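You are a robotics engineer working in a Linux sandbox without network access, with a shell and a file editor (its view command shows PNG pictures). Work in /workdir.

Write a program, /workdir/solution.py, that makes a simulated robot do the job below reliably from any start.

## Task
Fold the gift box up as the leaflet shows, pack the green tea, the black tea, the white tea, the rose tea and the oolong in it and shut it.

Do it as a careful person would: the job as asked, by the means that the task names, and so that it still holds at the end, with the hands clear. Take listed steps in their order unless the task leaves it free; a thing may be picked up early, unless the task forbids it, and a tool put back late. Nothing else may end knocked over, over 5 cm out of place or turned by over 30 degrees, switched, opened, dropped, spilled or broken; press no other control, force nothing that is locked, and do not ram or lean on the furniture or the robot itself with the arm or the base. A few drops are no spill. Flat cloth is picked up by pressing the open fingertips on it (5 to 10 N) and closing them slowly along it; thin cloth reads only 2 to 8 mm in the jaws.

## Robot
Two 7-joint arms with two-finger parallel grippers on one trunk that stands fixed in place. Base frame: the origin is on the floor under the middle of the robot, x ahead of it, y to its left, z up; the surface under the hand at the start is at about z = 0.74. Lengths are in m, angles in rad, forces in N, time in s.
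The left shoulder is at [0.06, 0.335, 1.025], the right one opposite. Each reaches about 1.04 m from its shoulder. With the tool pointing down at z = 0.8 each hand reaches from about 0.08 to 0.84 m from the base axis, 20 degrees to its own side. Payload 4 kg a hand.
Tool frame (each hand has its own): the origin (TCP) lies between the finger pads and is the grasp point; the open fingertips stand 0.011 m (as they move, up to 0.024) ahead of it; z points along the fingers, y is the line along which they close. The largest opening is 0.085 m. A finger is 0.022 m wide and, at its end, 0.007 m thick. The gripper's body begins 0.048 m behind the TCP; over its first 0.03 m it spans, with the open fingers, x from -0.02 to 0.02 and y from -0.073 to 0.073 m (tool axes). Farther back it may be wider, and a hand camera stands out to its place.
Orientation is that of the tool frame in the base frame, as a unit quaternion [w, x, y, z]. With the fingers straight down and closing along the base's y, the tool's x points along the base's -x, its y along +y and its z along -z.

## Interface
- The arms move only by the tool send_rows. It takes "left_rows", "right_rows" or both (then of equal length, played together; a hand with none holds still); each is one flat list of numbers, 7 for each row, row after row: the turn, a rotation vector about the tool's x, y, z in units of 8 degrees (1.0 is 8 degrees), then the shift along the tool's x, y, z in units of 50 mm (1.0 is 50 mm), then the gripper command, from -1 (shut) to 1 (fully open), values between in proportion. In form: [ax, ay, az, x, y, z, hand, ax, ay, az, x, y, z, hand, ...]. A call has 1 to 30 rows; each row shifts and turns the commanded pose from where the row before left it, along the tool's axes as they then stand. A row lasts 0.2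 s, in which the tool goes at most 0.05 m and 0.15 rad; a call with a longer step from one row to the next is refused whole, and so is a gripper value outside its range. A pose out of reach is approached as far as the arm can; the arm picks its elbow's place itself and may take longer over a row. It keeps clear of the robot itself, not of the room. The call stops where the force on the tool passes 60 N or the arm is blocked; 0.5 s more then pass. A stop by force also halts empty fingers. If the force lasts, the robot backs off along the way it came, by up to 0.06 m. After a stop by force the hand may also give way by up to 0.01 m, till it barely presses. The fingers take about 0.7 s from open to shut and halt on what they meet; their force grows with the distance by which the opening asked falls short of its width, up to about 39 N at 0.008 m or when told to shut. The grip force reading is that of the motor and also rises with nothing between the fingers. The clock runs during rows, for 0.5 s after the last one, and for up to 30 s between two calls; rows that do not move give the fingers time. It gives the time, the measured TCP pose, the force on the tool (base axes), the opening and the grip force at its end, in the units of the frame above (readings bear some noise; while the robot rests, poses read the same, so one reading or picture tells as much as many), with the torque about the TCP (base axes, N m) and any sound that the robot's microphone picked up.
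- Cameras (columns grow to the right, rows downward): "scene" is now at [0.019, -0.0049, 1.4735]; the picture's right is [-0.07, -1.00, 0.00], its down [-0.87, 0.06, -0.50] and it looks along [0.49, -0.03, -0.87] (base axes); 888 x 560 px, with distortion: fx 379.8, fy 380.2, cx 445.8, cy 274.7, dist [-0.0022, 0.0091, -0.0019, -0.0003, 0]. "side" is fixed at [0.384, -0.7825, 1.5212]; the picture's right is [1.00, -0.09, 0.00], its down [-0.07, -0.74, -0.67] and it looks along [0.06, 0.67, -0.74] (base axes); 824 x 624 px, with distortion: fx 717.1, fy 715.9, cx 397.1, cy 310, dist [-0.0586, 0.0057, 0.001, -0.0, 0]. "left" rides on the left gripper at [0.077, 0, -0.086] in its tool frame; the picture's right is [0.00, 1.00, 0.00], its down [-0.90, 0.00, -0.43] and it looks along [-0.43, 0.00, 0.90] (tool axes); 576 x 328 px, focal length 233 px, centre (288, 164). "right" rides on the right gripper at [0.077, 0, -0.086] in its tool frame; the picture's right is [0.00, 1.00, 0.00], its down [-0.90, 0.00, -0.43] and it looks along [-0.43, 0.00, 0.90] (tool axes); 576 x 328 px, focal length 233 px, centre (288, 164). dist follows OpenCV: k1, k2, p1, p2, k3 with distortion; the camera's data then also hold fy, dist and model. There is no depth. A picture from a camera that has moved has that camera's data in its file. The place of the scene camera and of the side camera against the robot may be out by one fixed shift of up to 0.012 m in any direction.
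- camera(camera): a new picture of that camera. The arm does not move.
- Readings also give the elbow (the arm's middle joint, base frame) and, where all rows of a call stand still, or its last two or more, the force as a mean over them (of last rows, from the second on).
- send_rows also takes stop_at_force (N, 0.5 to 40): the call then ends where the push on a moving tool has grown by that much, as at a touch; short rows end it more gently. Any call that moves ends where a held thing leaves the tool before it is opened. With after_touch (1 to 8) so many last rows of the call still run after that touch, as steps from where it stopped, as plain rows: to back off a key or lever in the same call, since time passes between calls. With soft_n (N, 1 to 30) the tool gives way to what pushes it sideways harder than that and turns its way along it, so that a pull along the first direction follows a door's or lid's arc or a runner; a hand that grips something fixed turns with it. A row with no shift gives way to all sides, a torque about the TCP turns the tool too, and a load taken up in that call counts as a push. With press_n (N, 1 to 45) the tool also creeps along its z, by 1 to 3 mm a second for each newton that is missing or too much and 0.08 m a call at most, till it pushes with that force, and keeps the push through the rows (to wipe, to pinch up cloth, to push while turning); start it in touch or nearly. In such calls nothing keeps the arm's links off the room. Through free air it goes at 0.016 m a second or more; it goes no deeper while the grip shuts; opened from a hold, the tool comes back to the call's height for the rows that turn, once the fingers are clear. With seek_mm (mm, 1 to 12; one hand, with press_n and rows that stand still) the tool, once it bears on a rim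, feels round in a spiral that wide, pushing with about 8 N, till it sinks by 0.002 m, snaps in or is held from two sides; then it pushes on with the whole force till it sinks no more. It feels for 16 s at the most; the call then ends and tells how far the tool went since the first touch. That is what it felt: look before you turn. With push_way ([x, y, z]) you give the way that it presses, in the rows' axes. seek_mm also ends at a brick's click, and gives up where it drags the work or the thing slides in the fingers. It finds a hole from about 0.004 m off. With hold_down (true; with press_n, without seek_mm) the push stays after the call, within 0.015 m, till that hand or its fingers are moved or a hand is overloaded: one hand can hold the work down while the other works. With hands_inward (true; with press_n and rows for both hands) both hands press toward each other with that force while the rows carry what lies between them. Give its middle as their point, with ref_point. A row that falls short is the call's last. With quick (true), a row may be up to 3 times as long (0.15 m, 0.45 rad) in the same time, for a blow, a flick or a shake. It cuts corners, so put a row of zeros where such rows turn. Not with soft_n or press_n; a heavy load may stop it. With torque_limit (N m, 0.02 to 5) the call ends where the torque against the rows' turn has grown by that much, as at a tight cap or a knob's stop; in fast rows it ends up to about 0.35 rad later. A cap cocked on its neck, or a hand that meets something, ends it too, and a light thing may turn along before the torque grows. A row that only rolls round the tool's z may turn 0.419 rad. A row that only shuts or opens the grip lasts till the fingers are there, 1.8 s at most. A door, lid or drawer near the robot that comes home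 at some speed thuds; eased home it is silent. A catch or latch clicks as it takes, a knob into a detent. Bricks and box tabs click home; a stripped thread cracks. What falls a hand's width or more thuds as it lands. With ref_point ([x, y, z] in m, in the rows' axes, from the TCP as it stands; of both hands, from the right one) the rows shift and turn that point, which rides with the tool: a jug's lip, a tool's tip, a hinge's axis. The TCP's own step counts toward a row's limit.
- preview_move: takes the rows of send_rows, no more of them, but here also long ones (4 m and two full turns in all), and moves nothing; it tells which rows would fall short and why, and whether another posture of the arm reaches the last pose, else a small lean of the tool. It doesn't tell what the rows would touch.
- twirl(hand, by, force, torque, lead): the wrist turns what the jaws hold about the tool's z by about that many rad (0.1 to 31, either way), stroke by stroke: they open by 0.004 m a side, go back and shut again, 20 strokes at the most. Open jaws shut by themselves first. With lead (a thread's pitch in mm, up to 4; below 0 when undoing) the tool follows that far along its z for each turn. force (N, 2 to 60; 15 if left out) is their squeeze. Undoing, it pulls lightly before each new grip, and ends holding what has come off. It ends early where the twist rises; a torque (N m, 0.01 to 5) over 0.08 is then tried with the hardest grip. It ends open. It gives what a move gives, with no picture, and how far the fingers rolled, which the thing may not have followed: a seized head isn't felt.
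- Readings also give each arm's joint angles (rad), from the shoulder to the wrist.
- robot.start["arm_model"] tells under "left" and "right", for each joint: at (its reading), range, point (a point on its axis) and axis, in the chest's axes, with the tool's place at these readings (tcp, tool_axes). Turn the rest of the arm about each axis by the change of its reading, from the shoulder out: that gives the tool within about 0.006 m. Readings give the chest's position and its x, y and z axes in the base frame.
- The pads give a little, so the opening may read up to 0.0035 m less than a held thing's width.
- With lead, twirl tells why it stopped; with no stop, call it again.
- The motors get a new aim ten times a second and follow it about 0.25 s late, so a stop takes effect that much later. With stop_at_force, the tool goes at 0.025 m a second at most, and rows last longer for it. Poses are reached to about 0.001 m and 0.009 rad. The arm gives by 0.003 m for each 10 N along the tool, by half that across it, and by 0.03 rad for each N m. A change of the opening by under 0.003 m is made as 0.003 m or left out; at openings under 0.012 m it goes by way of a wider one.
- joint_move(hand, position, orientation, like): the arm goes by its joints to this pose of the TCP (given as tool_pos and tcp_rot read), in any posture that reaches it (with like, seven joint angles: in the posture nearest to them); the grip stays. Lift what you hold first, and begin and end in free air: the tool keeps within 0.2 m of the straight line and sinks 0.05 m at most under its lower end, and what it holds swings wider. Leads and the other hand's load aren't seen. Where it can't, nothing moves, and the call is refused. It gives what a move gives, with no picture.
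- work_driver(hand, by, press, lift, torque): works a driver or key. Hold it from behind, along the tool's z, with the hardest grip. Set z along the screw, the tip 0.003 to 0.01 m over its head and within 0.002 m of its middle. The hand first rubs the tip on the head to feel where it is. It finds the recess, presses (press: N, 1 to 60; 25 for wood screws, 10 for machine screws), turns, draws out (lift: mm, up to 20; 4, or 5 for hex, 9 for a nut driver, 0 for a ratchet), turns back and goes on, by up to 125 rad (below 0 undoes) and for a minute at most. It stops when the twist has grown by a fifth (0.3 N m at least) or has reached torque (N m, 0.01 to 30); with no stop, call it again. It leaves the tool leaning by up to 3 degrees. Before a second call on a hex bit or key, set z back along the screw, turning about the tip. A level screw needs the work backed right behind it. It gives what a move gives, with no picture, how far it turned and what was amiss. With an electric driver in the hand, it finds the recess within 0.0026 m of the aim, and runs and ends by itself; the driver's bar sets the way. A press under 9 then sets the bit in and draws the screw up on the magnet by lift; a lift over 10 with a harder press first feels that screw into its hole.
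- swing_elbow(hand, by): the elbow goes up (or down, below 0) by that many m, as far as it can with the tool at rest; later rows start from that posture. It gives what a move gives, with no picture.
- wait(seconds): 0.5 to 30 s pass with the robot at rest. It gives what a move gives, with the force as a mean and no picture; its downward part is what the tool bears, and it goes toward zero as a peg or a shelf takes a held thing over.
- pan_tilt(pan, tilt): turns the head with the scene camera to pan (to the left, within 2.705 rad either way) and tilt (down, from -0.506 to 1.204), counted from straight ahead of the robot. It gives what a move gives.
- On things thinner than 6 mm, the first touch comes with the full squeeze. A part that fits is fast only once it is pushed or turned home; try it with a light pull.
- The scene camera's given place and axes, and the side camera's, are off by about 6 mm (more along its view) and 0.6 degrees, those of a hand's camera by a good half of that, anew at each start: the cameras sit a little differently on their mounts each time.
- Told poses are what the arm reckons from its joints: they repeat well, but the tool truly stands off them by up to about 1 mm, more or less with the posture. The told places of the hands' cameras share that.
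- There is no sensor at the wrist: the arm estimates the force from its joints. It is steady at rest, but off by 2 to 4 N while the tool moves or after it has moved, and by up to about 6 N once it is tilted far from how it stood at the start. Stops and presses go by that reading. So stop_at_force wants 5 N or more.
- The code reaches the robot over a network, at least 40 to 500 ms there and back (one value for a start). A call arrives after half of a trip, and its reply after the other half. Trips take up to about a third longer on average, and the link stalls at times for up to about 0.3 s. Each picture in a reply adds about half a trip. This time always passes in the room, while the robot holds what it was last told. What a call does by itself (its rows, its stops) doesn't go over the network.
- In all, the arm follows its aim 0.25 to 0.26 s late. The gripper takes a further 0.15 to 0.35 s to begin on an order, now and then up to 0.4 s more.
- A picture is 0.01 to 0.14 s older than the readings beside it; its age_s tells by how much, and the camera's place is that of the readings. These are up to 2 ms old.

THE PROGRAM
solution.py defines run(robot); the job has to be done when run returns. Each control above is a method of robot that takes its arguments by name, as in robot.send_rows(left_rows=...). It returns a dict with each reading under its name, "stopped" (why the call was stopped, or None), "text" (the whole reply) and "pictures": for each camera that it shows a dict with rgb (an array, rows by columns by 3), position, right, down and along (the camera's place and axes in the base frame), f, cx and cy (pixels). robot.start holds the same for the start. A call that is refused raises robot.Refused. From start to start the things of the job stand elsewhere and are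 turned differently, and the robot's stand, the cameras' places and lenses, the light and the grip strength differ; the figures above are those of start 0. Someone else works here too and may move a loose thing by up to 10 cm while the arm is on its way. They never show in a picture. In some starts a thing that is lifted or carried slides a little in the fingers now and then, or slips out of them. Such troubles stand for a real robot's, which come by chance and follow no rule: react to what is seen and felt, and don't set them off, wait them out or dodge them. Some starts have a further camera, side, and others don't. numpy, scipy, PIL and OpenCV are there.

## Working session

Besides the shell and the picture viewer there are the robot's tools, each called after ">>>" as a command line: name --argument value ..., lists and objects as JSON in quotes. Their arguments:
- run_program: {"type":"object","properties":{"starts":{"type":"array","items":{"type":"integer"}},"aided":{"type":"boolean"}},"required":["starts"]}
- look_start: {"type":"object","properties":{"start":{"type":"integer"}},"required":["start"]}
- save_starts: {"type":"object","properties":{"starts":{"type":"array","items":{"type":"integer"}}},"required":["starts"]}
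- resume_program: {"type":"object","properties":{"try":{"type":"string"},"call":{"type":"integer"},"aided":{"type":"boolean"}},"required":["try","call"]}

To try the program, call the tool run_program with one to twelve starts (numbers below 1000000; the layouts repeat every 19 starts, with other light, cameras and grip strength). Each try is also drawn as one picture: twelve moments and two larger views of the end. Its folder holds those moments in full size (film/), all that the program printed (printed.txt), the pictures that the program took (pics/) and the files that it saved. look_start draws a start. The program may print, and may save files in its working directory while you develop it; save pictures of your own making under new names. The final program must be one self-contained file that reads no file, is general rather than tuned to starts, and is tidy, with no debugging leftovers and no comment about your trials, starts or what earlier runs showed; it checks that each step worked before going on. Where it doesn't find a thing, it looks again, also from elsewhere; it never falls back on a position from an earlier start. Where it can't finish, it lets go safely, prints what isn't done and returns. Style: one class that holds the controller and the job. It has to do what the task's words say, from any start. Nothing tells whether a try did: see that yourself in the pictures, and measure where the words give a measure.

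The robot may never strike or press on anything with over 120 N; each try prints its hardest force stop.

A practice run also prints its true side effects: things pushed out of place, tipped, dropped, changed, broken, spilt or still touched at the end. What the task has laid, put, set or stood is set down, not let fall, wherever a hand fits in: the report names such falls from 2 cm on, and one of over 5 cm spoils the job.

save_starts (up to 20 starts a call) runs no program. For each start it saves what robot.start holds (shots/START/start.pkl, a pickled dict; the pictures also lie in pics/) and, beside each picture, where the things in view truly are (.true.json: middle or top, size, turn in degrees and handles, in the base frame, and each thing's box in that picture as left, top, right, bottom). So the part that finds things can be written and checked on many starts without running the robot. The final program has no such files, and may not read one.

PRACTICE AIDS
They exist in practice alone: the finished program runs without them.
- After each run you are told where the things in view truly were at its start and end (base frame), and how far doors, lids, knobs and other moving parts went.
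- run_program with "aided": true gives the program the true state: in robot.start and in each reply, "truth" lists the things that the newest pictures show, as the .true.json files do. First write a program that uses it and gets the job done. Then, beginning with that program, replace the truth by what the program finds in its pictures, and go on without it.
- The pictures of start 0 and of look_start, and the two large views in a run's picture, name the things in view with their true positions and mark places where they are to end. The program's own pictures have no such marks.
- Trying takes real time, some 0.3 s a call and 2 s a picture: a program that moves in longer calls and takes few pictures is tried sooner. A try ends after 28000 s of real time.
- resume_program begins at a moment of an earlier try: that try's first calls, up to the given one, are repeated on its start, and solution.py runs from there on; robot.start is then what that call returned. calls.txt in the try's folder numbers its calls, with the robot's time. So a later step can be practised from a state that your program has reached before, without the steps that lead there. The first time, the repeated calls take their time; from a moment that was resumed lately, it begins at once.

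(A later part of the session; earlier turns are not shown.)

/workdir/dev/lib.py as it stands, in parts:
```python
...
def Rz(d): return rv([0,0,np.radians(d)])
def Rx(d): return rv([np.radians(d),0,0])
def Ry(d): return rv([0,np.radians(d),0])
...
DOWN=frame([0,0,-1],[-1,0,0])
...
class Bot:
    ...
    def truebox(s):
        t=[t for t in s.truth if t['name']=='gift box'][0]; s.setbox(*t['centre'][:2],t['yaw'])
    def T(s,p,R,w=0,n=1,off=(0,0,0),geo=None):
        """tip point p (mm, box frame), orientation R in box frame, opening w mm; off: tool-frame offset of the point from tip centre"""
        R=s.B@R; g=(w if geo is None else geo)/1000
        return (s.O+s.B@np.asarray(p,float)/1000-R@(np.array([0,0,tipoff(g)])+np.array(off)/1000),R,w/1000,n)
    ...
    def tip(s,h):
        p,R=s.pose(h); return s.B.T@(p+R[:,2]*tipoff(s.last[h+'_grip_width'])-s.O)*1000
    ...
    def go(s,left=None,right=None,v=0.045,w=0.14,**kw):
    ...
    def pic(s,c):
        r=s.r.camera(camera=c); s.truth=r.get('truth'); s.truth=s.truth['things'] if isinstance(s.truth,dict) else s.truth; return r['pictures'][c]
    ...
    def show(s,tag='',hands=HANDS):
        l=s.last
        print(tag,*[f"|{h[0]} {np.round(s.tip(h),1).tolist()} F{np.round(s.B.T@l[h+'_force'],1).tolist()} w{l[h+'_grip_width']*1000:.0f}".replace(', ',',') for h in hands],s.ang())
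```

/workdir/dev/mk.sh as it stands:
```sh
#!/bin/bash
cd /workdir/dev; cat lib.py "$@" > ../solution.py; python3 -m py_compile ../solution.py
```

>>> run_program --starts '[0]' --aided true

```text
start 0: the program ran to its end; ended at 19 s after 21 calls; force stops 0; side effects: gb box is still touched; picture: runs/004_start0/film.png
truly, at the start (base frame, m): gift box middle [0.417, -0.114, 0.741], turned -75.0 degrees; green tea middle [0.407, 0.112, 0.748], turned 142.0 degrees; gift box inside top [0.419, -0.114, 0.743], turned -75.0 degrees; black tea middle [0.443, 0.186, 0.748], turned -170.0 degrees; white tea middle [0.486, 0.273, 0.748], turned -89.0 degrees; rose tea middle [0.55, -0.322, 0.748], turned -137.0 degrees; oolong middle [0.39, -0.39, 0.748], turned -135.0 degrees; gift box right back ear middle [0.546, -0.196, 0.741], turned to 0.0 degrees (shut 90.0, open 0.0); gift box right side middle [0.447, -0.223, 0.741], turned to 0.0 degrees (shut 90.0, open 0.0); gift box right lid wing middle [0.641, -0.16, 0.741], turned to 0.0 degrees (shut 90.0, open 0.0); gift box back wall middle [0.517, -0.087, 0.741], turned to -0.0 degrees (shut 90.0, open 0.0); gift box left lid wing middle [0.587, 0.039, 0.741], turned to 0.0 degrees (shut 90.0, open 0.0); gift box left back ear middle [0.486, 0.022, 0.741], turned to 0.0 degrees (shut 90.0, open 0.0); gift box right front ear middle [0.345, -0.251, 0.741], turned to -0.0 degrees (shut 90.0, open 0.0); gift box lid middle [0.611, -0.061, 0.741], turned to 0.0 degrees (shut 90.0, open 0.0); gift box left side middle [0.387, -0.005, 0.741], turned to 0.0 degrees (shut 90.0, open 0.0)
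truly, at the end (base frame, m): gift box middle [0.417, -0.114, 0.741], turned -75.0 degrees; green tea middle [0.407, 0.112, 0.748], turned 142.0 degrees; gift box inside top [0.419, -0.114, 0.743], turned -75.0 degrees; black tea middle [0.443, 0.186, 0.748], turned -170.0 degrees; white tea middle [0.486, 0.273, 0.748], turned -89.0 degrees; rose tea middle [0.55, -0.322, 0.748], turned -137.0 degrees; oolong middle [0.39, -0.39, 0.748], turned -135.0 degrees; gift box right side middle [0.447, -0.224, 0.741], turned to -0.0 degrees (shut 90.0, open 0.0); gift box left side middle [0.387, -0.005, 0.741], turned to 0.0 degrees (shut 90.0, open 0.0); gift box back wall middle [0.517, -0.087, 0.741], turned to 0.0 degrees (shut 90.0, open 0.0); gift box front wall middle [0.317, -0.141, 0.742], turned to 0.0 degrees (shut 90.0, open 0.0); gift box right back ear middle [0.546, -0.196, 0.742], turned to 0.0 degrees (shut 90.0, open 0.0); gift box right front ear middle [0.345, -0.251, 0.742], turned to 0.0 degrees (shut 90.0, open 0.0); gift box wall top middle [0.293, -0.148, 0.742], turned to -0.0 degrees (shut 90.0, open 0.0); gift box left back ear middle [0.487, 0.021, 0.741], turned to 0.0 degrees (shut 90.0, open 0.0); gift box left front ear middle [0.286, -0.033, 0.742], turned to 0.0 degrees (shut 90.0, open 0.0)
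truly, parts that move: gift box right back ear turns from 90 (shut) to 0 (open) degrees: 0 at the start, 0 to 0 on the way, 0 at the end; gift box right side turns from 90 (shut) to 0 (open) degrees: 0 at the start, 0 to 0 on the way, -0 at the end; gift box right lid wing turns from 90 (shut) to 0 (open) degrees: 0 at the start, 0 to 0 on the way, 0 at the end; gift box back wall turns from 90 (shut) to 0 (open) degrees: -0 at the start, -0 to -0 on the way, 0 at the end; gift box left lid wing turns from 90 (shut) to 0 (open) degrees: 0 at the start, 0 to 0 on the way, 0 at the end; gift box left back ear turns from 90 (shut) to 0 (open) degrees: 0 at the start, 0 to 0 on the way, 0 at the end; gift box right front ear turns from 90 (shut) to 0 (open) degrees: -0 at the start, -0 to -0 on the way, 0 at the end; gift box lid turns from 90 (shut) to 0 (open) degrees: 0 at the start, 0 to 0 on the way, 0 at the end
 |l [-0.1,19.5,6.4] F[1.1,0.5,0.2] w0 |r [0.1,-149.4,7.6] F[0.7,0.7,-1.8] w0 box[0,0,1]-75
 |l [0.3,19.4,4.1] F[0.1,2.6,7.6] w0 |r [0.2,-149.6,0.4] F[0.4,0.2,-1.1] w0 box[0,0,1]-75
-145 |l [0.3,19.3,4.1] F[0.1,2.4,7.6] w0 |r [-0.2,-144.9,0.4] F[0.2,0.6,-1.6] w0 box[0,0,1]-75
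-143 |l [0.3,19.3,4.1] F[0.1,2.6,7.7] w0 |r [-0.4,-142.9,0.5] F[0.4,0.6,-1.7] w0 box[0,0,1]-75
-142 |l [0.3,19.3,4.1] F[0.2,2.5,7.7] w0 |r [-0.2,-141.7,0.7] F[0.3,0.7,-1.5] w0 box[0,0,1]-75
-141 |l [0.3,19.3,4.1] F[0.2,2.5,7.7] w0 |r [-0.2,-141.0,1.0] F[0.1,0.6,-1.2] w0 box[0,0,1]-75
-140 |l [0.3,19.3,4.1] F[0.2,2.4,7.5] w0 |r [0.1,-140.0,1.7] F[-0.1,-0.8,1.0] w0 box[0,0,1]-75
-139 |l [0.3,19.3,4.1] F[0.2,2.5,7.7] w0 |r [0.0,-139.4,2.3] F[0.5,-1.3,1.4] w0 box[0,0,1]-75
5 |l [0.3,19.3,4.1] F[0.2,2.5,7.7] w0 |r [0.0,-138.5,3.8] F[0.4,1.4,-1.7] w0 box[0,0,1]-75
10 |l [0.3,19.3,4.1] F[0.2,2.4,7.7] w0 |r [-0.1,-138.0,8.0] F[1.2,1.7,-2.2] w0 box[0,0,1]-75
15 |l [0.3,19.3,4.1] F[0.2,2.4,7.7] w0 |r [-0.6,-137.4,11.6] F[1.6,1.3,-2.1] w0 box[0,0,1]-75
20 |l [0.4,19.2,4.1] F[0.2,2.4,7.7] w0 |r [-0.5,-136.8,15.2] F[1.0,1.3,-1.8] w0 box[0,0,1]-75
30 |l [0.4,19.2,4.1] F[0.1,2.4,7.6] w0 |r [-0.1,-133.1,22.2] F[0.3,1.1,-1.2] w0 box[0,0,1]-75
40 |l [0.4,19.2,4.1] F[0.3,2.3,7.6] w0 |r [-0.5,-129.5,28.5] F[-0.0,1.0,0.0] w0 box[0,0,1]-75
50 |l [0.4,19.1,4.1] F[0.2,2.4,7.6] w0 |r [-0.5,-124.4,33.5] F[0.9,0.3,0.5] w0 box[0,0,1]-75
off |l [0.4,19.1,4.1] F[0.3,2.6,7.7] w0 |r [0.1,-149.9,40.7] F[1.3,1.6,-0.4] w0 box[0,0,1]-75
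```

View /workdir/pics/t.png

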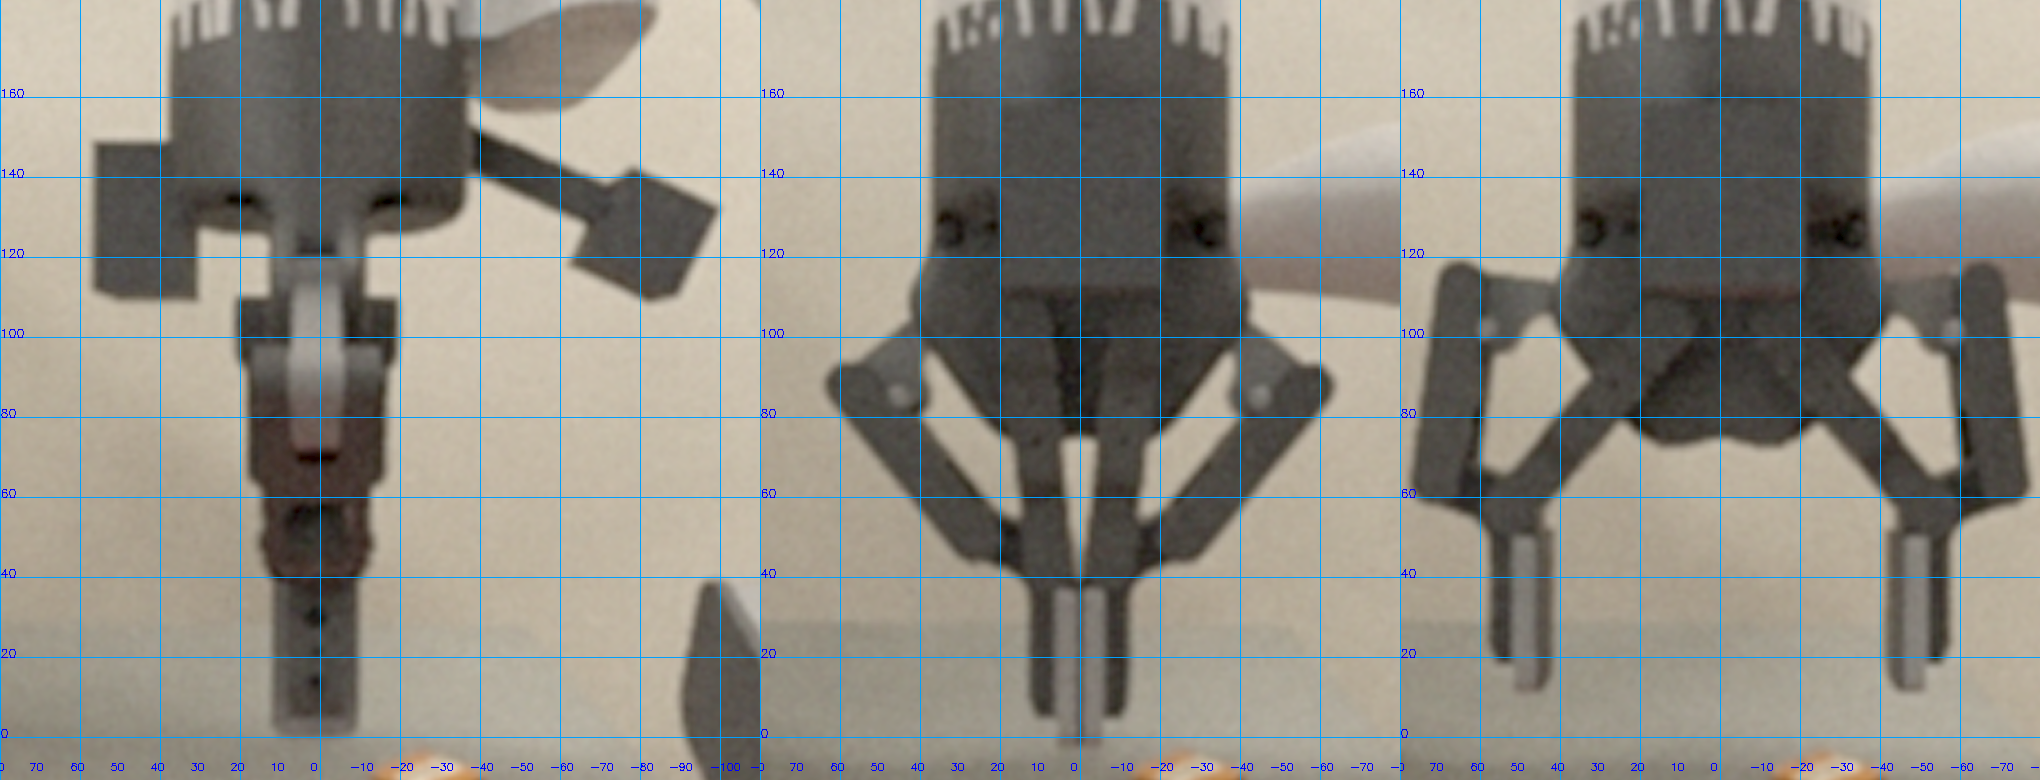

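```bash
cd /workdir/dev; cat > e4.py <<'E'
def run(robot):
    b=Bot(robot); b.pic('scene'); b.truebox(); T=b.T
    L=Rx(-25)@DOWN; D=DOWN
    b.go(left=[T([0,60,60],L)],right=[T([0,-170,60],D)])
    b.go(left=[T([0,60,6],L),T([0,60,0],L,0,3)])
    def probe(tag,u,v,R,z,w=0):
        b.go(right=[T([u,v,z+8],R,w),T([u,v,z+2],R,w,2),T([u,v,z-2],R,w,4)]); t=b.tip('right'); print(tag,np.round(t,2).tolist(),np.round(b.B.T@b.last['right_force'],1).tolist())
        b.go(right=[T([u,v,z+8],R,w)])
    for a in (-20,-10,0,10,20,30,45,60): probe(f'rx{a}',0,-170,Rx(a)@D,6.5*abs(np.sin(np.radians(a))))
    for a in (-10,10,20,30,45): probe(f'ry{a}',0,-170,Ry(a)@D,11*abs(np.sin(np.radians(a))))
    for v in (-144,-142,-141,-140,-139,-138,-137,-136,-134,-125,-91,-60): probe(f'v{v}',0,v,D,1)
E
./mk.sh e4.py
```

```text
(no output)
```

>>> run_program --starts '[0]' --aided true

```text
start 0: the program ran to its end; ended at 79 s after 53 calls; force stops 0; side effects: gb box is still touched; picture: runs/005_start0/film.png
truly, at the start (base frame, m): gift box middle [0.417, -0.114, 0.741], turned -75.0 degrees; green tea middle [0.407, 0.112, 0.748], turned 142.0 degrees; gift box inside top [0.419, -0.114, 0.743], turned -75.0 degrees; black tea middle [0.443, 0.186, 0.748], turned -170.0 degrees; white tea middle [0.486, 0.273, 0.748], turned -89.0 degrees; rose tea middle [0.55, -0.322, 0.748], turned -137.0 degrees; oolong middle [0.39, -0.39, 0.748], turned -135.0 degrees; gift box right back ear middle [0.546, -0.196, 0.741], turned to 0.0 degrees (shut 90.0, open 0.0); gift box right side middle [0.447, -0.223, 0.741], turned to 0.0 degrees (shut 90.0, open 0.0); gift box right lid wing middle [0.641, -0.16, 0.741], turned to 0.0 degrees (shut 90.0, open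 0.0); gift box back wall middle [0.517, -0.087, 0.741], turned to -0.0 degrees (shut 90.0, open 0.0); gift box left lid wing middle [0.587, 0.039, 0.741], turned to 0.0 degrees (shut 90.0, open 0.0); gift box left back ear middle [0.486, 0.022, 0.741], turned to 0.0 degrees (shut 90.0, open 0.0); gift box right front ear middle [0.345, -0.251, 0.741], turned to -0.0 degrees (shut 90.0, open 0.0); gift box lid middle [0.611, -0.061, 0.741], turned to 0.0 degrees (shut 90.0, open 0.0); gift box left side middle [0.387, -0.005, 0.741], turned to 0.0 degrees (shut 90.0, open 0.0)
truly, at the end (base frame, m): gift box middle [0.417, -0.115, 0.741], turned -75.0 degrees; green tea middle [0.407, 0.112, 0.748], turned 142.0 degrees; gift box inside top [0.419, -0.114, 0.743], turned -75.0 degrees; black tea middle [0.443, 0.186, 0.748], turned -170.0 degrees; white tea middle [0.486, 0.273, 0.748], turned -89.0 degrees; rose tea middle [0.55, -0.322, 0.748], turned -137.0 degrees; oolong middle [0.39, -0.39, 0.748], turned -135.0 degrees; gift box left side middle [0.388, -0.005, 0.741], turned to 0.0 degrees (shut 90.0, open 0.0); gift box right side middle [0.447, -0.224, 0.742], turned to -0.0 degrees (shut 90.0, open 0.0); gift box left back ear middle [0.487, 0.021, 0.742], turned to 0.0 degrees (shut 90.0, open 0.0); gift box left front ear middle [0.286, -0.033, 0.742], turned to -0.0 degrees (shut 90.0, open 0.0); gift box right back ear middle [0.546, -0.197, 0.742], turned to 0.0 degrees (shut 90.0, open 0.0); gift box right front ear middle [0.345, -0.251, 0.742], turned to 0.0 degrees (shut 90.0, open 0.0); gift box front wall middle [0.318, -0.142, 0.742], turned to 0.0 degrees (shut 90.0, open 0.0); gift box back wall middle [0.517, -0.088, 0.741], turned to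 0.0 degrees (shut 90.0, open 0.0); gift box wall top middle [0.294, -0.148, 0.742], turned to -0.0 degrees (shut 90.0, open 0.0)
truly, parts that move: gift box right back ear turns from 90 (shut) to 0 (open) degrees: 0 at the start, 0 to 0 on the way, 0 at the end; gift box right side turns from 90 (shut) to 0 (open) degrees: 0 at the start, 0 to 0.1 on the way, -0 at the end; gift box right lid wing turns from 90 (shut) to 0 (open) degrees: 0 at the start, 0 to 0 on the way, 0 at the end; gift box back wall turns from 90 (shut) to 0 (open) degrees: -0 at the start, -0 to -0 on the way, 0 at the end; gift box left lid wing turns from 90 (shut) to 0 (open) degrees: 0 at the start, 0 to 0 on the way, 0 at the end; gift box left back ear turns from 90 (shut) to 0 (open) degrees: 0 at the start, 0 to 0 on the way, 0 at the end; gift box right front ear turns from 90 (shut) to 0 (open) degrees: -0 at the start, -0 to -0 on the way, 0 at the end; gift box lid turns from 90 (shut) to 0 (open) degrees: 0 at the start, 0 to 0 on the way, 0 at the end
rx-20 [-0.12, -169.61, 1.45] [1.3, 0.3, -0.3]
rx-10 [0.0, -169.8, 0.78] [0.9, 1.1, 3.1]
rx0 [-0.17, -169.28, 0.08] [1.0, 0.7, 4.1]
rx10 [-0.17, -169.56, 0.55] [0.3, -0.1, 3.7]
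rx20 [-0.12, -169.98, 1.45] [1.6, 0.2, 2.5]
rx30 [-0.0, -169.37, 2.26] [0.6, 1.5, 1.8]
rx45 [-0.25, -169.71, 3.45] [-0.7, 0.4, 1.7]
rx60 [0.3, -169.61, 7.76] [-1.7, 2.8, 11.0]
ry-10 [0.26, -170.09, 2.15] [0.4, 0.7, 5.5]
ry10 [0.64, -169.4, 1.84] [-0.6, -1.2, 4.8]
ry20 [0.14, -169.37, 3.93] [-0.7, 0.6, 3.4]
ry30 [-0.22, -169.21, 5.66] [-0.9, -0.6, 4.2]
ry45 [0.0, -169.7, 8.02] [0.5, -0.4, 3.4]
v-144 [0.13, -143.83, 0.08] [-0.9, 0.2, 3.7]
v-142 [0.05, -142.2, -0.22] [-0.0, -0.1, 2.9]
v-141 [0.07, -141.38, -0.12] [-0.1, 0.2, 2.6]
v-140 [-0.4, -140.37, 1.78] [0.2, 0.0, 5.4]
v-139 [-0.26, -139.12, 2.18] [-0.2, -0.6, 7.1]
v-138 [0.01, -137.74, 2.48] [-0.7, -0.3, 7.1]
v-137 [-0.01, -137.01, 2.68] [-0.1, 0.9, 8.5]
v-136 [-0.06, -135.65, 2.68] [-2.4, 0.7, 7.9]
v-134 [0.07, -134.03, 2.58] [-1.4, -0.5, 7.7]
v-125 [0.1, -125.03, 2.98] [-1.8, -1.0, 7.0]
v-91 [-0.29, -90.55, 2.78] [-1.7, -1.4, 7.6]
v-60 [-0.14, -59.85, 2.78] [-2.3, 1.4, 8.8]
```

```bash
cd /workdir/dev; cat > e5.py <<'E'
def run(robot):
    b=Bot(robot); b.pic('scene'); b.truebox(); T=b.T
    L=Rx(-25)@DOWN; D=Rz(-90)@DOWN; E=(11.2,0,0)
    b.go(left=[T([0,50,60],L)],right=[T([0,-140,60],D,off=E)])
    b.go(left=[T([0,50,6],L)],right=[T([0,-140,8],D,off=E)]); b.show()
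    b.go(left=[T([0,50,0],L)],right=[T([0,-140,0.5],D,off=E)],v=0.004); b.pic('side'); b.show()
    H=('right',)
    for y in(-135,-134,-133.5):
        b.go(right=[T([0,y,0.5],D,off=E)]); b.show(y,H)
    def at(a,r): return T([0,-91.5-r*np.cos(np.radians(a))-1.5*np.sin(np.radians(a)),1.5+r*np.sin(np.radians(a))-1.5*np.cos(np.radians(a))],D,off=E)
    for a in (3,6,10,15,20,30,40,50):
        p=T([0,-91.5-42*np.cos(np.radians(a))-1.5*np.sin(np.radians(a)),0.5+min(a,10)/10*8*0+43*np.sin(np.radians(a))-min(a,30)*0.3],D,off=E)
        b.go(right=[p],v=0.003); b.show(a,H)
    b.pic('side')
    b.go(right=[T([0,-140,15],D,off=E)],v=0.01); b.show('off',H)
    b.pic('side')
E
./mk.sh e5.py
```

```text
(no output)
```

>>> run_program --starts '[0]' --aided true

```text
start 0: the program ran to its end; ended at 16 s after 19 calls; force stops 0; side effects: gb box is still touched; picture: runs/006_start0/film.png
truly, at the start (base frame, m): gift box middle [0.417, -0.114, 0.741], turned -75.0 degrees; green tea middle [0.407, 0.112, 0.748], turned 142.0 degrees; gift box inside top [0.419, -0.114, 0.743], turned -75.0 degrees; black tea middle [0.443, 0.186, 0.748], turned -170.0 degrees; white tea middle [0.486, 0.273, 0.748], turned -89.0 degrees; rose tea middle [0.55, -0.322, 0.748], turned -137.0 degrees; oolong middle [0.39, -0.39, 0.748], turned -135.0 degrees; gift box right back ear middle [0.546, -0.196, 0.741], turned to 0.0 degrees (shut 90.0, open 0.0); gift box right side middle [0.447, -0.223, 0.741], turned to 0.0 degrees (shut 90.0, open 0.0); gift box right lid wing middle [0.641, -0.16, 0.741], turned to 0.0 degrees (shut 90.0, open 0.0); gift box back wall middle [0.517, -0.087, 0.741], turned to -0.0 degrees (shut 90.0, open 0.0); gift box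 left lid wing middle [0.587, 0.039, 0.741], turned to 0.0 degrees (shut 90.0, open 0.0); gift box left back ear middle [0.486, 0.022, 0.741], turned to 0.0 degrees (shut 90.0, open 0.0); gift box right front ear middle [0.345, -0.251, 0.741], turned to -0.0 degrees (shut 90.0, open 0.0); gift box lid middle [0.611, -0.061, 0.741], turned to 0.0 degrees (shut 90.0, open 0.0); gift box left side middle [0.387, -0.005, 0.741], turned to 0.0 degrees (shut 90.0, open 0.0)
truly, at the end (base frame, m): gift box middle [0.417, -0.114, 0.741], turned -75.0 degrees; green tea middle [0.407, 0.112, 0.748], turned 142.0 degrees; gift box inside top [0.419, -0.114, 0.743], turned -75.0 degrees; black tea middle [0.443, 0.186, 0.748], turned -170.0 degrees; white tea middle [0.486, 0.273, 0.748], turned -89.0 degrees; rose tea middle [0.55, -0.322, 0.748], turned -137.0 degrees; oolong middle [0.39, -0.39, 0.748], turned -135.0 degrees; gift box right side middle [0.447, -0.224, 0.742], turned to 1.4 degrees (shut 90.0, open 0.0); gift box left side middle [0.387, -0.005, 0.741], turned to 0.0 degrees (shut 90.0, open 0.0); gift box right back ear middle [0.546, -0.196, 0.742], turned to 0.0 degrees (shut 90.0, open 0.0); gift box right front ear middle [0.345, -0.251, 0.742], turned to -0.0 degrees (shut 90.0, open 0.0); gift box left back ear middle [0.487, 0.022, 0.741], turned to 0.0 degrees (shut 90.0, open 0.0); gift box left front ear middle [0.286, -0.033, 0.742], turned to 0.0 degrees (shut 90.0, open 0.0); gift box back wall middle [0.517, -0.087, 0.741], turned to 0.0 degrees (shut 90.0, open 0.0); gift box front wall middle [0.317, -0.141, 0.742], turned to 0.0 degrees (shut 90.0, open 0.0); gift box wall top middle [0.293, -0.148, 0.742], turned to -0.0 degrees (shut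 90.0, open 0.0)
truly, parts that move: gift box right back ear turns from 90 (shut) to 0 (open) degrees: 0 at the start, 0 to 0 on the way, 0 at the end; gift box right side turns from 90 (shut) to 0 (open) degrees: 0 at the start, 0 to 1.7 on the way, 1.4 at the end; gift box right lid wing turns from 90 (shut) to 0 (open) degrees: 0 at the start, 0 to 0 on the way, 0 at the end; gift box back wall turns from 90 (shut) to 0 (open) degrees: -0 at the start, -0 to -0 on the way, 0 at the end; gift box left lid wing turns from 90 (shut) to 0 (open) degrees: 0 at the start, 0 to 0 on the way, 0 at the end; gift box left back ear turns from 90 (shut) to 0 (open) degrees: 0 at the start, 0 to 0 on the way, 0 at the end; gift box right front ear turns from 90 (shut) to 0 (open) degrees: -0 at the start, -0 to -0 on the way, -0 at the end; gift box lid turns from 90 (shut) to 0 (open) degrees: 0 at the start, 0 to 0 on the way, 0 at the end
 |l [0.3,49.9,5.4] F[2.0,0.8,1.3] w0 |r [-0.4,-150.4,7.0] F[0.4,0.7,-1.5] w0 box[0,0,2]-75
 |l [0.9,49.6,3.8] F[1.1,2.7,9.8] w0 |r [-0.3,-150.5,0.1] F[0.5,-0.1,-0.9] w0 box[0,0,1]-75
-135 |r [-0.0,-145.8,-0.2] F[0.3,-0.1,-1.4] w0 box[0,0,1]-75
-134 |r [-0.0,-145.7,-0.1] F[-0.3,-2.2,-1.2] w0 box[0,0,1]-75
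-133.5 |r [-0.0,-145.7,-0.1] F[-0.2,-2.3,-1.2] w0 box[0,0,1]-75
3 |r [-0.0,-145.6,0.8] F[-0.3,-2.2,-2.1] w0 box[0,0,1]-75 rs=1
6 |r [0.4,-145.5,3.1] F[0.4,-1.8,-1.7] w0 box[0,0,1]-75 rs=2
10 |r [0.1,-143.6,4.7] F[0.2,0.3,-1.1] w0 box[0,0,1]-75 rs=1
15 |r [0.4,-143.1,6.7] F[-0.3,0.6,-1.4] w0 box[0,0,1]-75 rs=1
20 |r [0.2,-141.9,9.4] F[0.4,0.9,-1.3] w0 box[0,0,1]-75 rs=1
30 |r [-0.1,-139.0,12.5] F[-0.1,-0.2,-0.5] w0 box[0,0,1]-75 rs=1
40 |r [-0.3,-135.1,18.7] F[-0.1,0.3,-0.8] w0 box[0,0,1]-75 rs=1
50 |r [-0.0,-130.3,24.4] F[-0.4,0.4,-0.3] w0 box[0,0,1]-75 rs=1
off |r [-0.7,-151.0,14.2] F[-0.3,1.2,0.6] w0 box[0,0,1]-75 rs=1
```

```bash
cd /workdir/dev; cat > e5.py <<'E'
def run(robot):
    b=Bot(robot); b.pic('scene'); b.truebox(); T=b.T
    L=Rx(-30)@DOWN; D=Rz(-90)@DOWN; E=(11.2,0,0)
    b.go(left=[T([0,60,60],L)],right=[T([0,-140,60],D,off=E)])
    b.go(left=[T([0,60,6],L)],right=[T([0,-140,8],D,off=E)])
    b.go(left=[T([0,60,-2],L)],right=[T([0,-140,0.2],D,off=E)],v=0.004); b.pic('side'); b.show()
    H=('right',)
    def P(y,z,R=D): return T([0,y,z],R,off=E)
    for y in(-134,-132):
        b.go(right=[P(y,0.2)]); b.show(y,H)
    for y,z in ((-132,2),(-132,4),(-132,7),(-131.5,10)):
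        b.go(right=[P(y,z)],v=0.002); b.show((y,z),H)
    b.go(right=[P(-140,10)],v=0.01); b.show('off',H)
    b.go(right=[P(-140,1),P(-130,1)],v=0.01); b.show('under',H)
    def at(a,r=25): return P(-91.5-r*np.cos(np.radians(a))-1.5*np.sin(np.radians(a)),1.5+r*np.sin(np.radians(a))-1.5*np.cos(np.radians(a)))
    def at2(a,r=25):
        c,s=np.cos(np.radians(a)),np.sin(np.radians(a))
        if a<90: return P(-91.5-43*c-1.5*s,max(1,43*s-15))
        return at(a,33)
    for a in (20,30,45,60,75,90,105,120,135):
        b.go(right=[at2(a)],v=0.005); b.show(a,H)
        p=b.cmd['right']
        b.go(right=[(p[0]+b.B@[0,-0.035,0],None)],v=0.01); b.show('   released',H)
        if a in (90,135): b.pic('side')
        if a<135: b.go(right=[p],v=0.01)
    for i in range(3):
        b.last=robot.wait(seconds=10); b.show('wait',H)
E
./mk.sh e5.py
```

```text
(no output)
```

>>> run_program --starts '[0]' --aided true

```text
start 0: the program ran to its end; ended at 77 s after 44 calls; force stops 0; side effects: gb box is still touched; picture: runs/007_start0/film.png
truly, at the start (base frame, m): gift box middle [0.417, -0.114, 0.741], turned -75.0 degrees; green tea middle [0.407, 0.112, 0.748], turned 142.0 degrees; gift box inside top [0.419, -0.114, 0.743], turned -75.0 degrees; black tea middle [0.443, 0.186, 0.748], turned -170.0 degrees; white tea middle [0.486, 0.273, 0.748], turned -89.0 degrees; rose tea middle [0.55, -0.322, 0.748], turned -137.0 degrees; oolong middle [0.39, -0.39, 0.748], turned -135.0 degrees; gift box right back ear middle [0.546, -0.196, 0.741], turned to 0.0 degrees (shut 90.0, open 0.0); gift box right side middle [0.447, -0.223, 0.741], turned to 0.0 degrees (shut 90.0, open 0.0); gift box right lid wing middle [0.641, -0.16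, 0.741], turned to 0.0 degrees (shut 90.0, open 0.0); gift box back wall middle [0.517, -0.087, 0.741], turned to -0.0 degrees (shut 90.0, open 0.0); gift box left lid wing middle [0.587, 0.039, 0.741], turned to 0.0 degrees (shut 90.0, open 0.0); gift box left back ear middle [0.486, 0.022, 0.741], turned to 0.0 degrees (shut 90.0, open 0.0); gift box right front ear middle [0.345, -0.251, 0.741], turned to -0.0 degrees (shut 90.0, open 0.0); gift box lid middle [0.611, -0.061, 0.741], turned to 0.0 degrees (shut 90.0, open 0.0); gift box left side middle [0.387, -0.005, 0.741], turned to 0.0 degrees (shut 90.0, open 0.0)
truly, at the end (base frame, m): gift box middle [0.418, -0.115, 0.741], turned -75.0 degrees; green tea middle [0.407, 0.112, 0.748], turned 142.0 degrees; gift box inside top [0.419, -0.115, 0.743], turned -75.0 degrees; black tea middle [0.443, 0.186, 0.748], turned -170.0 degrees; white tea middle [0.486, 0.273, 0.748], turned -89.0 degrees; rose tea middle [0.55, -0.322, 0.748], turned -137.0 degrees; oolong middle [0.39, -0.39, 0.748], turned -135.0 degrees; gift box left side middle [0.388, -0.006, 0.742], turned to 0.0 degrees (shut 90.0, open 0.0); gift box right side middle [0.447, -0.224, 0.742], turned to 1.0 degrees (shut 90.0, open 0.0); gift box left back ear middle [0.487, 0.021, 0.742], turned to 0.0 degrees (shut 90.0, open 0.0); gift box right back ear middle [0.546, -0.197, 0.742], turned to -0.0 degrees (shut 90.0, open 0.0); gift box left front ear middle [0.287, -0.033, 0.742], turned to 0.0 degrees (shut 90.0, open 0.0); gift box right front ear middle [0.345, -0.252, 0.742], turned to -0.0 degrees (shut 90.0, open 0.0); gift box front wall middle [0.318, -0.142, 0.742], turned to 0.0 degrees (shut 90.0, open 0.0); gift box back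 wall middle [0.517, -0.088, 0.741], turned to 0.0 degrees (shut 90.0, open 0.0); gift box wall top middle [0.294, -0.148, 0.742], turned to -0.0 degrees (shut 90.0, open 0.0)
truly, parts that move: gift box right back ear turns from 90 (shut) to 0 (open) degrees: 0 at the start, 0 to 0 on the way, -0 at the end; gift box right side turns from 90 (shut) to 0 (open) degrees: 0 at the start, 0 to 4 on the way, 1 at the end; gift box right lid wing turns from 90 (shut) to 0 (open) degrees: 0 at the start, 0 to 0 on the way, 0 at the end; gift box back wall turns from 90 (shut) to 0 (open) degrees: -0 at the start, -0 to -0 on the way, 0 at the end; gift box left lid wing turns from 90 (shut) to 0 (open) degrees: 0 at the start, 0 to 0 on the way, 0 at the end; gift box left back ear turns from 90 (shut) to 0 (open) degrees: 0 at the start, 0 to 0 on the way, 0 at the end; gift box right front ear turns from 90 (shut) to 0 (open) degrees: -0 at the start, -0 to -0 on the way, -0 at the end; gift box lid turns from 90 (shut) to 0 (open) degrees: 0 at the start, 0 to 0 on the way, 0 at the end
 |l [-0.0,59.8,3.8] F[0.2,3.8,13.8] w0 |r [-0.5,-150.5,-0.1] F[0.8,-0.5,-0.1] w0 box[0,0,1]-75
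-134 |r [-0.4,-145.7,-0.1] F[1.0,-1.0,-1.6] w0 box[0,0,1]-75
-132 |r [-0.4,-145.7,-0.0] F[-0.2,-4.8,-1.5] w0 box[0,0,1]-75
(-132, 2) |r [-0.1,-145.8,1.3] F[0.1,-4.6,-2.5] w0 box[0,0,1]-75 rs=2
(-132, 4) |r [-0.3,-145.3,3.3] F[1.0,-4.6,-3.0] w0 box[0,0,1]-75 rs=4
(-132, 7) |r [-0.5,-142.4,7.0] F[0.6,1.7,-1.1] w0 box[0,0,1]-75 rs=1
(-131.5, 10) |r [-0.0,-141.9,9.8] F[0.7,1.4,-1.8] w0 box[0,0,1]-75 rs=1
off |r [0.2,-151.0,9.4] F[1.0,2.2,-1.0] w0 box[0,0,1]-75 rs=1
under |r [-0.3,-145.6,0.2] F[1.0,-7.2,-0.4] w0 box[0,0,1]-75 rs=2
20 |r [-0.3,-145.6,0.1] F[0.5,-3.5,-0.3] w0 box[0,0,1]-75 rs=1
   released |r [0.1,-178.0,0.8] F[0.5,1.1,-0.8] w0 box[0,0,1]-75 rs=1
30 |r [0.3,-140.3,6.2] F[0.7,0.1,-0.1] w0 box[0,0,1]-75 rs=1
   released |r [-0.1,-175.6,5.9] F[0.6,1.1,-1.8] w0 box[0,0,1]-75 rs=1
45 |r [0.4,-133.1,15.0] F[0.8,0.1,-1.5] w0 box[0,0,1]-75 rs=1
   released |r [0.0,-168.8,15.5] F[0.6,0.2,-0.5] w0 box[0,0,1]-75 rs=1
60 |r [0.5,-124.9,22.1] F[-1.0,-1.1,-1.3] w0 box[0,0,1]-75 rs=1
   released |r [-0.5,-160.5,22.1] F[0.7,-0.2,-1.5] w0 box[0,0,1]-75 rs=1
75 |r [-0.2,-114.4,26.3] F[-0.9,-1.7,-0.7] w0 box[0,0,1]-75 rs=1
   released |r [-0.3,-149.8,26.1] F[-1.0,-0.5,-0.7] w0 box[0,0,1]-75 rs=1
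90 |r [-0.2,-103.3,34.8] F[1.0,0.6,-1.3] w0 box[0,-1,1]-75 rs=1
   released |r [-0.3,-138.6,35.0] F[0.6,0.3,-0.8] w0 box[0,-1,1]-75 rs=1
105 |r [-0.2,-94.8,33.6] F[-0.1,0.0,-1.5] w0 box[0,-1,1]-75 rs=1
   released |r [-0.2,-129.1,33.2] F[1.0,0.5,-1.6] w0 box[0,-1,1]-75 rs=1
120 |r [0.2,-86.3,30.4] F[0.5,-0.8,-0.8] w0 box[0,-1,1]-75 rs=1
   released |r [-0.2,-121.1,30.1] F[0.3,0.2,-0.8] w0 box[0,-1,1]-75 rs=1
135 |r [0.3,-79.2,25.2] F[0.1,-1.1,0.1] w0 box[0,-1,1]-75 rs=1
   released |r [0.4,-113.4,25.9] F[0.7,-0.5,-0.3] w0 box[0,-1,1]-75 rs=1
wait |r [0.3,-113.2,25.7] F[0.7,-0.6,-0.3] w0 box[0,-1,1]-75 rs=1
wait |r [0.3,-113.2,25.7] F[0.7,-0.6,-0.3] w0 box[1,-1,1]-75 rs=1
wait |r [0.3,-113.2,25.7] F[0.6,-0.6,-0.3] w0 box[1,-1,1]-75 rs=1
```

```bash
cd /workdir/dev; cat > e5.py <<'E'
def run(robot):
    b=Bot(robot); b.pic('scene'); b.truebox(); T=b.T
    L=Rx(-30)@DOWN; D=Rz(-90)@DOWN; E=(11.2,0,0)
    b.go(left=[T([0,60,60],L)],right=[T([0,-140,60],D,off=E)])
    b.go(left=[T([0,60,6],L)],right=[T([0,-140,8],D,off=E)])
    b.go(left=[T([0,60,-5],L)],right=[T([0,-140,0.2],D,off=E)],v=0.004); b.pic('side'); b.show()
    H=('right',)
    def P(y,z,R=D,n=1): return T([0,y,z],R,off=E,n=n)
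    for y,n in ((-132,1),(-130,4),(-130,1),(-128,3)):
        b.go(right=[P(-138,-0.3),P(y,-0.3,n=2)]); b.show(y,H)
        b.go(right=[P(y,7,n=n)]); b.show(' up',H)
        b.last=robot.wait(seconds=1); b.show(' wait',H)
        b.go(right=[P(-140,7)]); b.show(' off',H)
        b.go(right=[P(-140,-0.3)])
E
./mk.sh e5.py
```

```text
(no output)
```

>>> run_program --starts '[0]' --aided true

```text
start 0: the program ran to its end; ended at 27 s after 25 calls; force stops 0; side effects: gb box is still touched; picture: runs/008_start0/film.png
truly, at the start (base frame, m): gift box middle [0.417, -0.114, 0.741], turned -75.0 degrees; green tea middle [0.407, 0.112, 0.748], turned 142.0 degrees; gift box inside top [0.419, -0.114, 0.743], turned -75.0 degrees; black tea middle [0.443, 0.186, 0.748], turned -170.0 degrees; white tea middle [0.486, 0.273, 0.748], turned -89.0 degrees; rose tea middle [0.55, -0.322, 0.748], turned -137.0 degrees; oolong middle [0.39, -0.39, 0.748], turned -135.0 degrees; gift box right back ear middle [0.546, -0.196, 0.741], turned to 0.0 degrees (shut 90.0, open 0.0); gift box right side middle [0.447, -0.223, 0.741], turned to 0.0 degrees (shut 90.0, open 0.0); gift box right lid wing middle [0.641, -0.16, 0.741], turned to 0.0 degrees (shut 90.0, open 0.0); gift box back wall middle [0.517, -0.087, 0.741], turned to -0.0 degrees (shut 90.0, open 0.0); gift box left lid wing middle [0.587, 0.039, 0.741], turned to 0.0 degrees (shut 90.0, open 0.0); gift box left back ear middle [0.486, 0.022, 0.741], turned to 0.0 degrees (shut 90.0, open 0.0); gift box right front ear middle [0.345, -0.251, 0.741], turned to -0.0 degrees (shut 90.0, open 0.0); gift box lid middle [0.611, -0.061, 0.741], turned to 0.0 degrees (shut 90.0,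 open 0.0); gift box left side middle [0.387, -0.005, 0.741], turned to 0.0 degrees (shut 90.0, open 0.0)
truly, at the end (base frame, m): gift box middle [0.417, -0.114, 0.741], turned -75.0 degrees; green tea middle [0.407, 0.112, 0.748], turned 142.0 degrees; gift box inside top [0.419, -0.114, 0.743], turned -75.0 degrees; black tea middle [0.443, 0.186, 0.748], turned -170.0 degrees; white tea middle [0.486, 0.273, 0.748], turned -89.0 degrees; rose tea middle [0.55, -0.322, 0.748], turned -137.0 degrees; oolong middle [0.39, -0.39, 0.748], turned -135.0 degrees; gift box right side middle [0.447, -0.224, 0.742], turned to 0.3 degrees (shut 90.0, open 0.0); gift box left side middle [0.388, -0.005, 0.742], turned to 0.0 degrees (shut 90.0, open 0.0); gift box right back ear middle [0.546, -0.197, 0.742], turned to 0.0 degrees (shut 90.0, open 0.0); gift box left back ear middle [0.487, 0.021, 0.742], turned to 0.0 degrees (shut 90.0, open 0.0); gift box right front ear middle [0.345, -0.251, 0.742], turned to 0.0 degrees (shut 90.0, open 0.0); gift box left front ear middle [0.286, -0.033, 0.742], turned to 0.0 degrees (shut 90.0, open 0.0); gift box front wall middle [0.317, -0.141, 0.742], turned to 0.0 degrees (shut 90.0, open 0.0); gift box back wall middle [0.517, -0.088, 0.741], turned to 0.0 degrees (shut 90.0, open 0.0); gift box wall top middle [0.293, -0.148, 0.742], turned to -0.0 degrees (shut 90.0, open 0.0)
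truly, parts that move: gift box right back ear turns from 90 (shut) to 0 (open) degrees: 0 at the start, 0 to 0 on the way, 0 at the end; gift box right side turns from 90 (shut) to 0 (open) degrees: 0 at the start, 0 to 8.6 on the way, 0.3 at the end; gift box right lid wing turns from 90 (shut) to 0 (open) degrees: 0 at the start, 0 to 0 on the way, 0 at the end; gift box back wall turns from 90 (shut) to 0 (open) degrees: -0 at the start, -0 to -0 on the way, 0 at the end; gift box left lid wing turns from 90 (shut) to 0 (open) degrees: 0 at the start, 0 to 0 on the way, 0 at the end; gift box left back ear turns from 90 (shut) to 0 (open) degrees: 0 at the start, 0 to 0 on the way, 0 at the end; gift box right front ear turns from 90 (shut) to 0 (open) degrees: -0 at the start, -0 to -0 on the way, 0 at the end; gift box lid turns from 90 (shut) to 0 (open) degrees: 0 at the start, 0 to 0 on the way, 0 at the end
 |l [-0.2,60.0,3.8] F[-1.0,6.4,20.3] w0 |r [-0.3,-150.4,-0.1] F[-0.0,-0.1,-0.5] w0 box[0,0,1]-75
-132 |r [0.3,-145.5,-0.1] F[0.9,-5.7,-0.2] w0 box[0,0,1]-75
 up |r [0.0,-142.2,6.8] F[0.7,-0.5,0.1] w0 box[0,0,1]-75 rs=1
 wait |r [0.0,-142.2,6.7] F[0.7,-0.4,0.0] w0 box[0,0,1]-75 rs=1
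 off |r [0.3,-150.0,6.8] F[-0.2,-0.6,0.8] w0 box[0,0,1]-75 rs=1
-130 |r [-0.1,-145.9,0.2] F[1.5,-9.5,-0.8] w0 box[0,0,1]-75 rs=1
 up |r [0.2,-140.8,6.5] F[1.0,-0.7,-0.7] w0 box[0,0,1]-75 rs=1
 wait |r [-0.1,-140.6,6.8] F[0.7,-0.3,-0.7] w0 box[0,-1,1]-75 rs=1
 off |r [0.2,-150.1,7.2] F[0.4,-0.9,-0.1] w0 box[0,-1,1]-75 rs=1
-130 |r [0.8,-146.0,-0.1] F[1.4,-10.0,2.6] w0 box[0,-1,1]-75 rs=1
 up |r [0.5,-145.4,6.0] F[1.9,-9.2,-1.9] w0 box[0,-1,1]-75 rs=9
 wait |r [0.4,-145.3,6.0] F[2.0,-9.0,-2.3] w0 box[0,-1,1]-75 rs=9
 off |r [-0.3,-150.3,6.4] F[0.5,-0.1,-0.1] w0 box[0,-1,1]-75
-128 |r [-0.5,-145.8,-0.3] F[0.5,-13.5,2.5] w0 box[0,-1,1]-75
 up |r [-0.7,-145.3,5.6] F[0.1,-10.9,-2.4] w0 box[0,0,1]-75 rs=8
 wait |r [-0.7,-145.2,5.7] F[0.2,-11.0,-2.5] w0 box[0,0,1]-75 rs=8
 off |r [-0.4,-150.3,7.0] F[0.6,-1.0,-1.3] w0 box[0,0,1]-75
```

```bash
cd /workdir/dev; cat > e5.py <<'E'
def run(robot):
    b=Bot(robot); b.pic('scene'); b.truebox(); T=b.T
    L=Rx(-30)@DOWN; D=Rz(-90)@DOWN; E=(11.2,0,0)
    b.go(left=[T([0,60,60],L)],right=[T([0,-140,60],D,off=E)])
    b.go(left=[T([0,60,6],L)],right=[T([0,-140,8],D,off=E)])
    b.go(left=[T([0,60,-5],L)],right=[T([0,-140,0.2],D,off=E)],v=0.004); b.pic('side'); b.show()
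    H=('right',)
    def P(y,z,R=D,n=1): return T([0,y,z],R,off=E,n=n)
    def arc(a,r): 
        c,s=np.cos(np.radians(a)),np.sin(np.radians(a)); return P(-91.5-r*c-1.5*s,1.2+r*s-1.5*c)
    b.go(right=[P(-138,-0.3),P(-128,-0.3,n=2)]); b.show('push',H)
    b.go(right=[arc(10,37),arc(20,37.5)]); b.show('20',H)
    b.go(right=[arc(30,38),arc(40,39)]); b.show('40',H); b.pic('side')
    b.go(right=[arc(50,39),arc(60,37)]); b.show('60',H)
    for a in (70,80,90,100,110,120,135,150):
        b.go(right=[arc(a,35)],v=0.01); b.show(a,H)
        p=b.cmd['right']
        if a>=90:
            b.go(right=[(p[0]+b.B@[0,-0.045,0],None)],v=0.02); b.show('   released',H)
            if a in (90,150): b.pic('side')
            if a<150: b.go(right=[p],v=0.02)
    for i in range(3):
        b.last=robot.wait(seconds=10); b.show('wait',H)
E
./mk.sh e5.py
```

```text
(no output)
```

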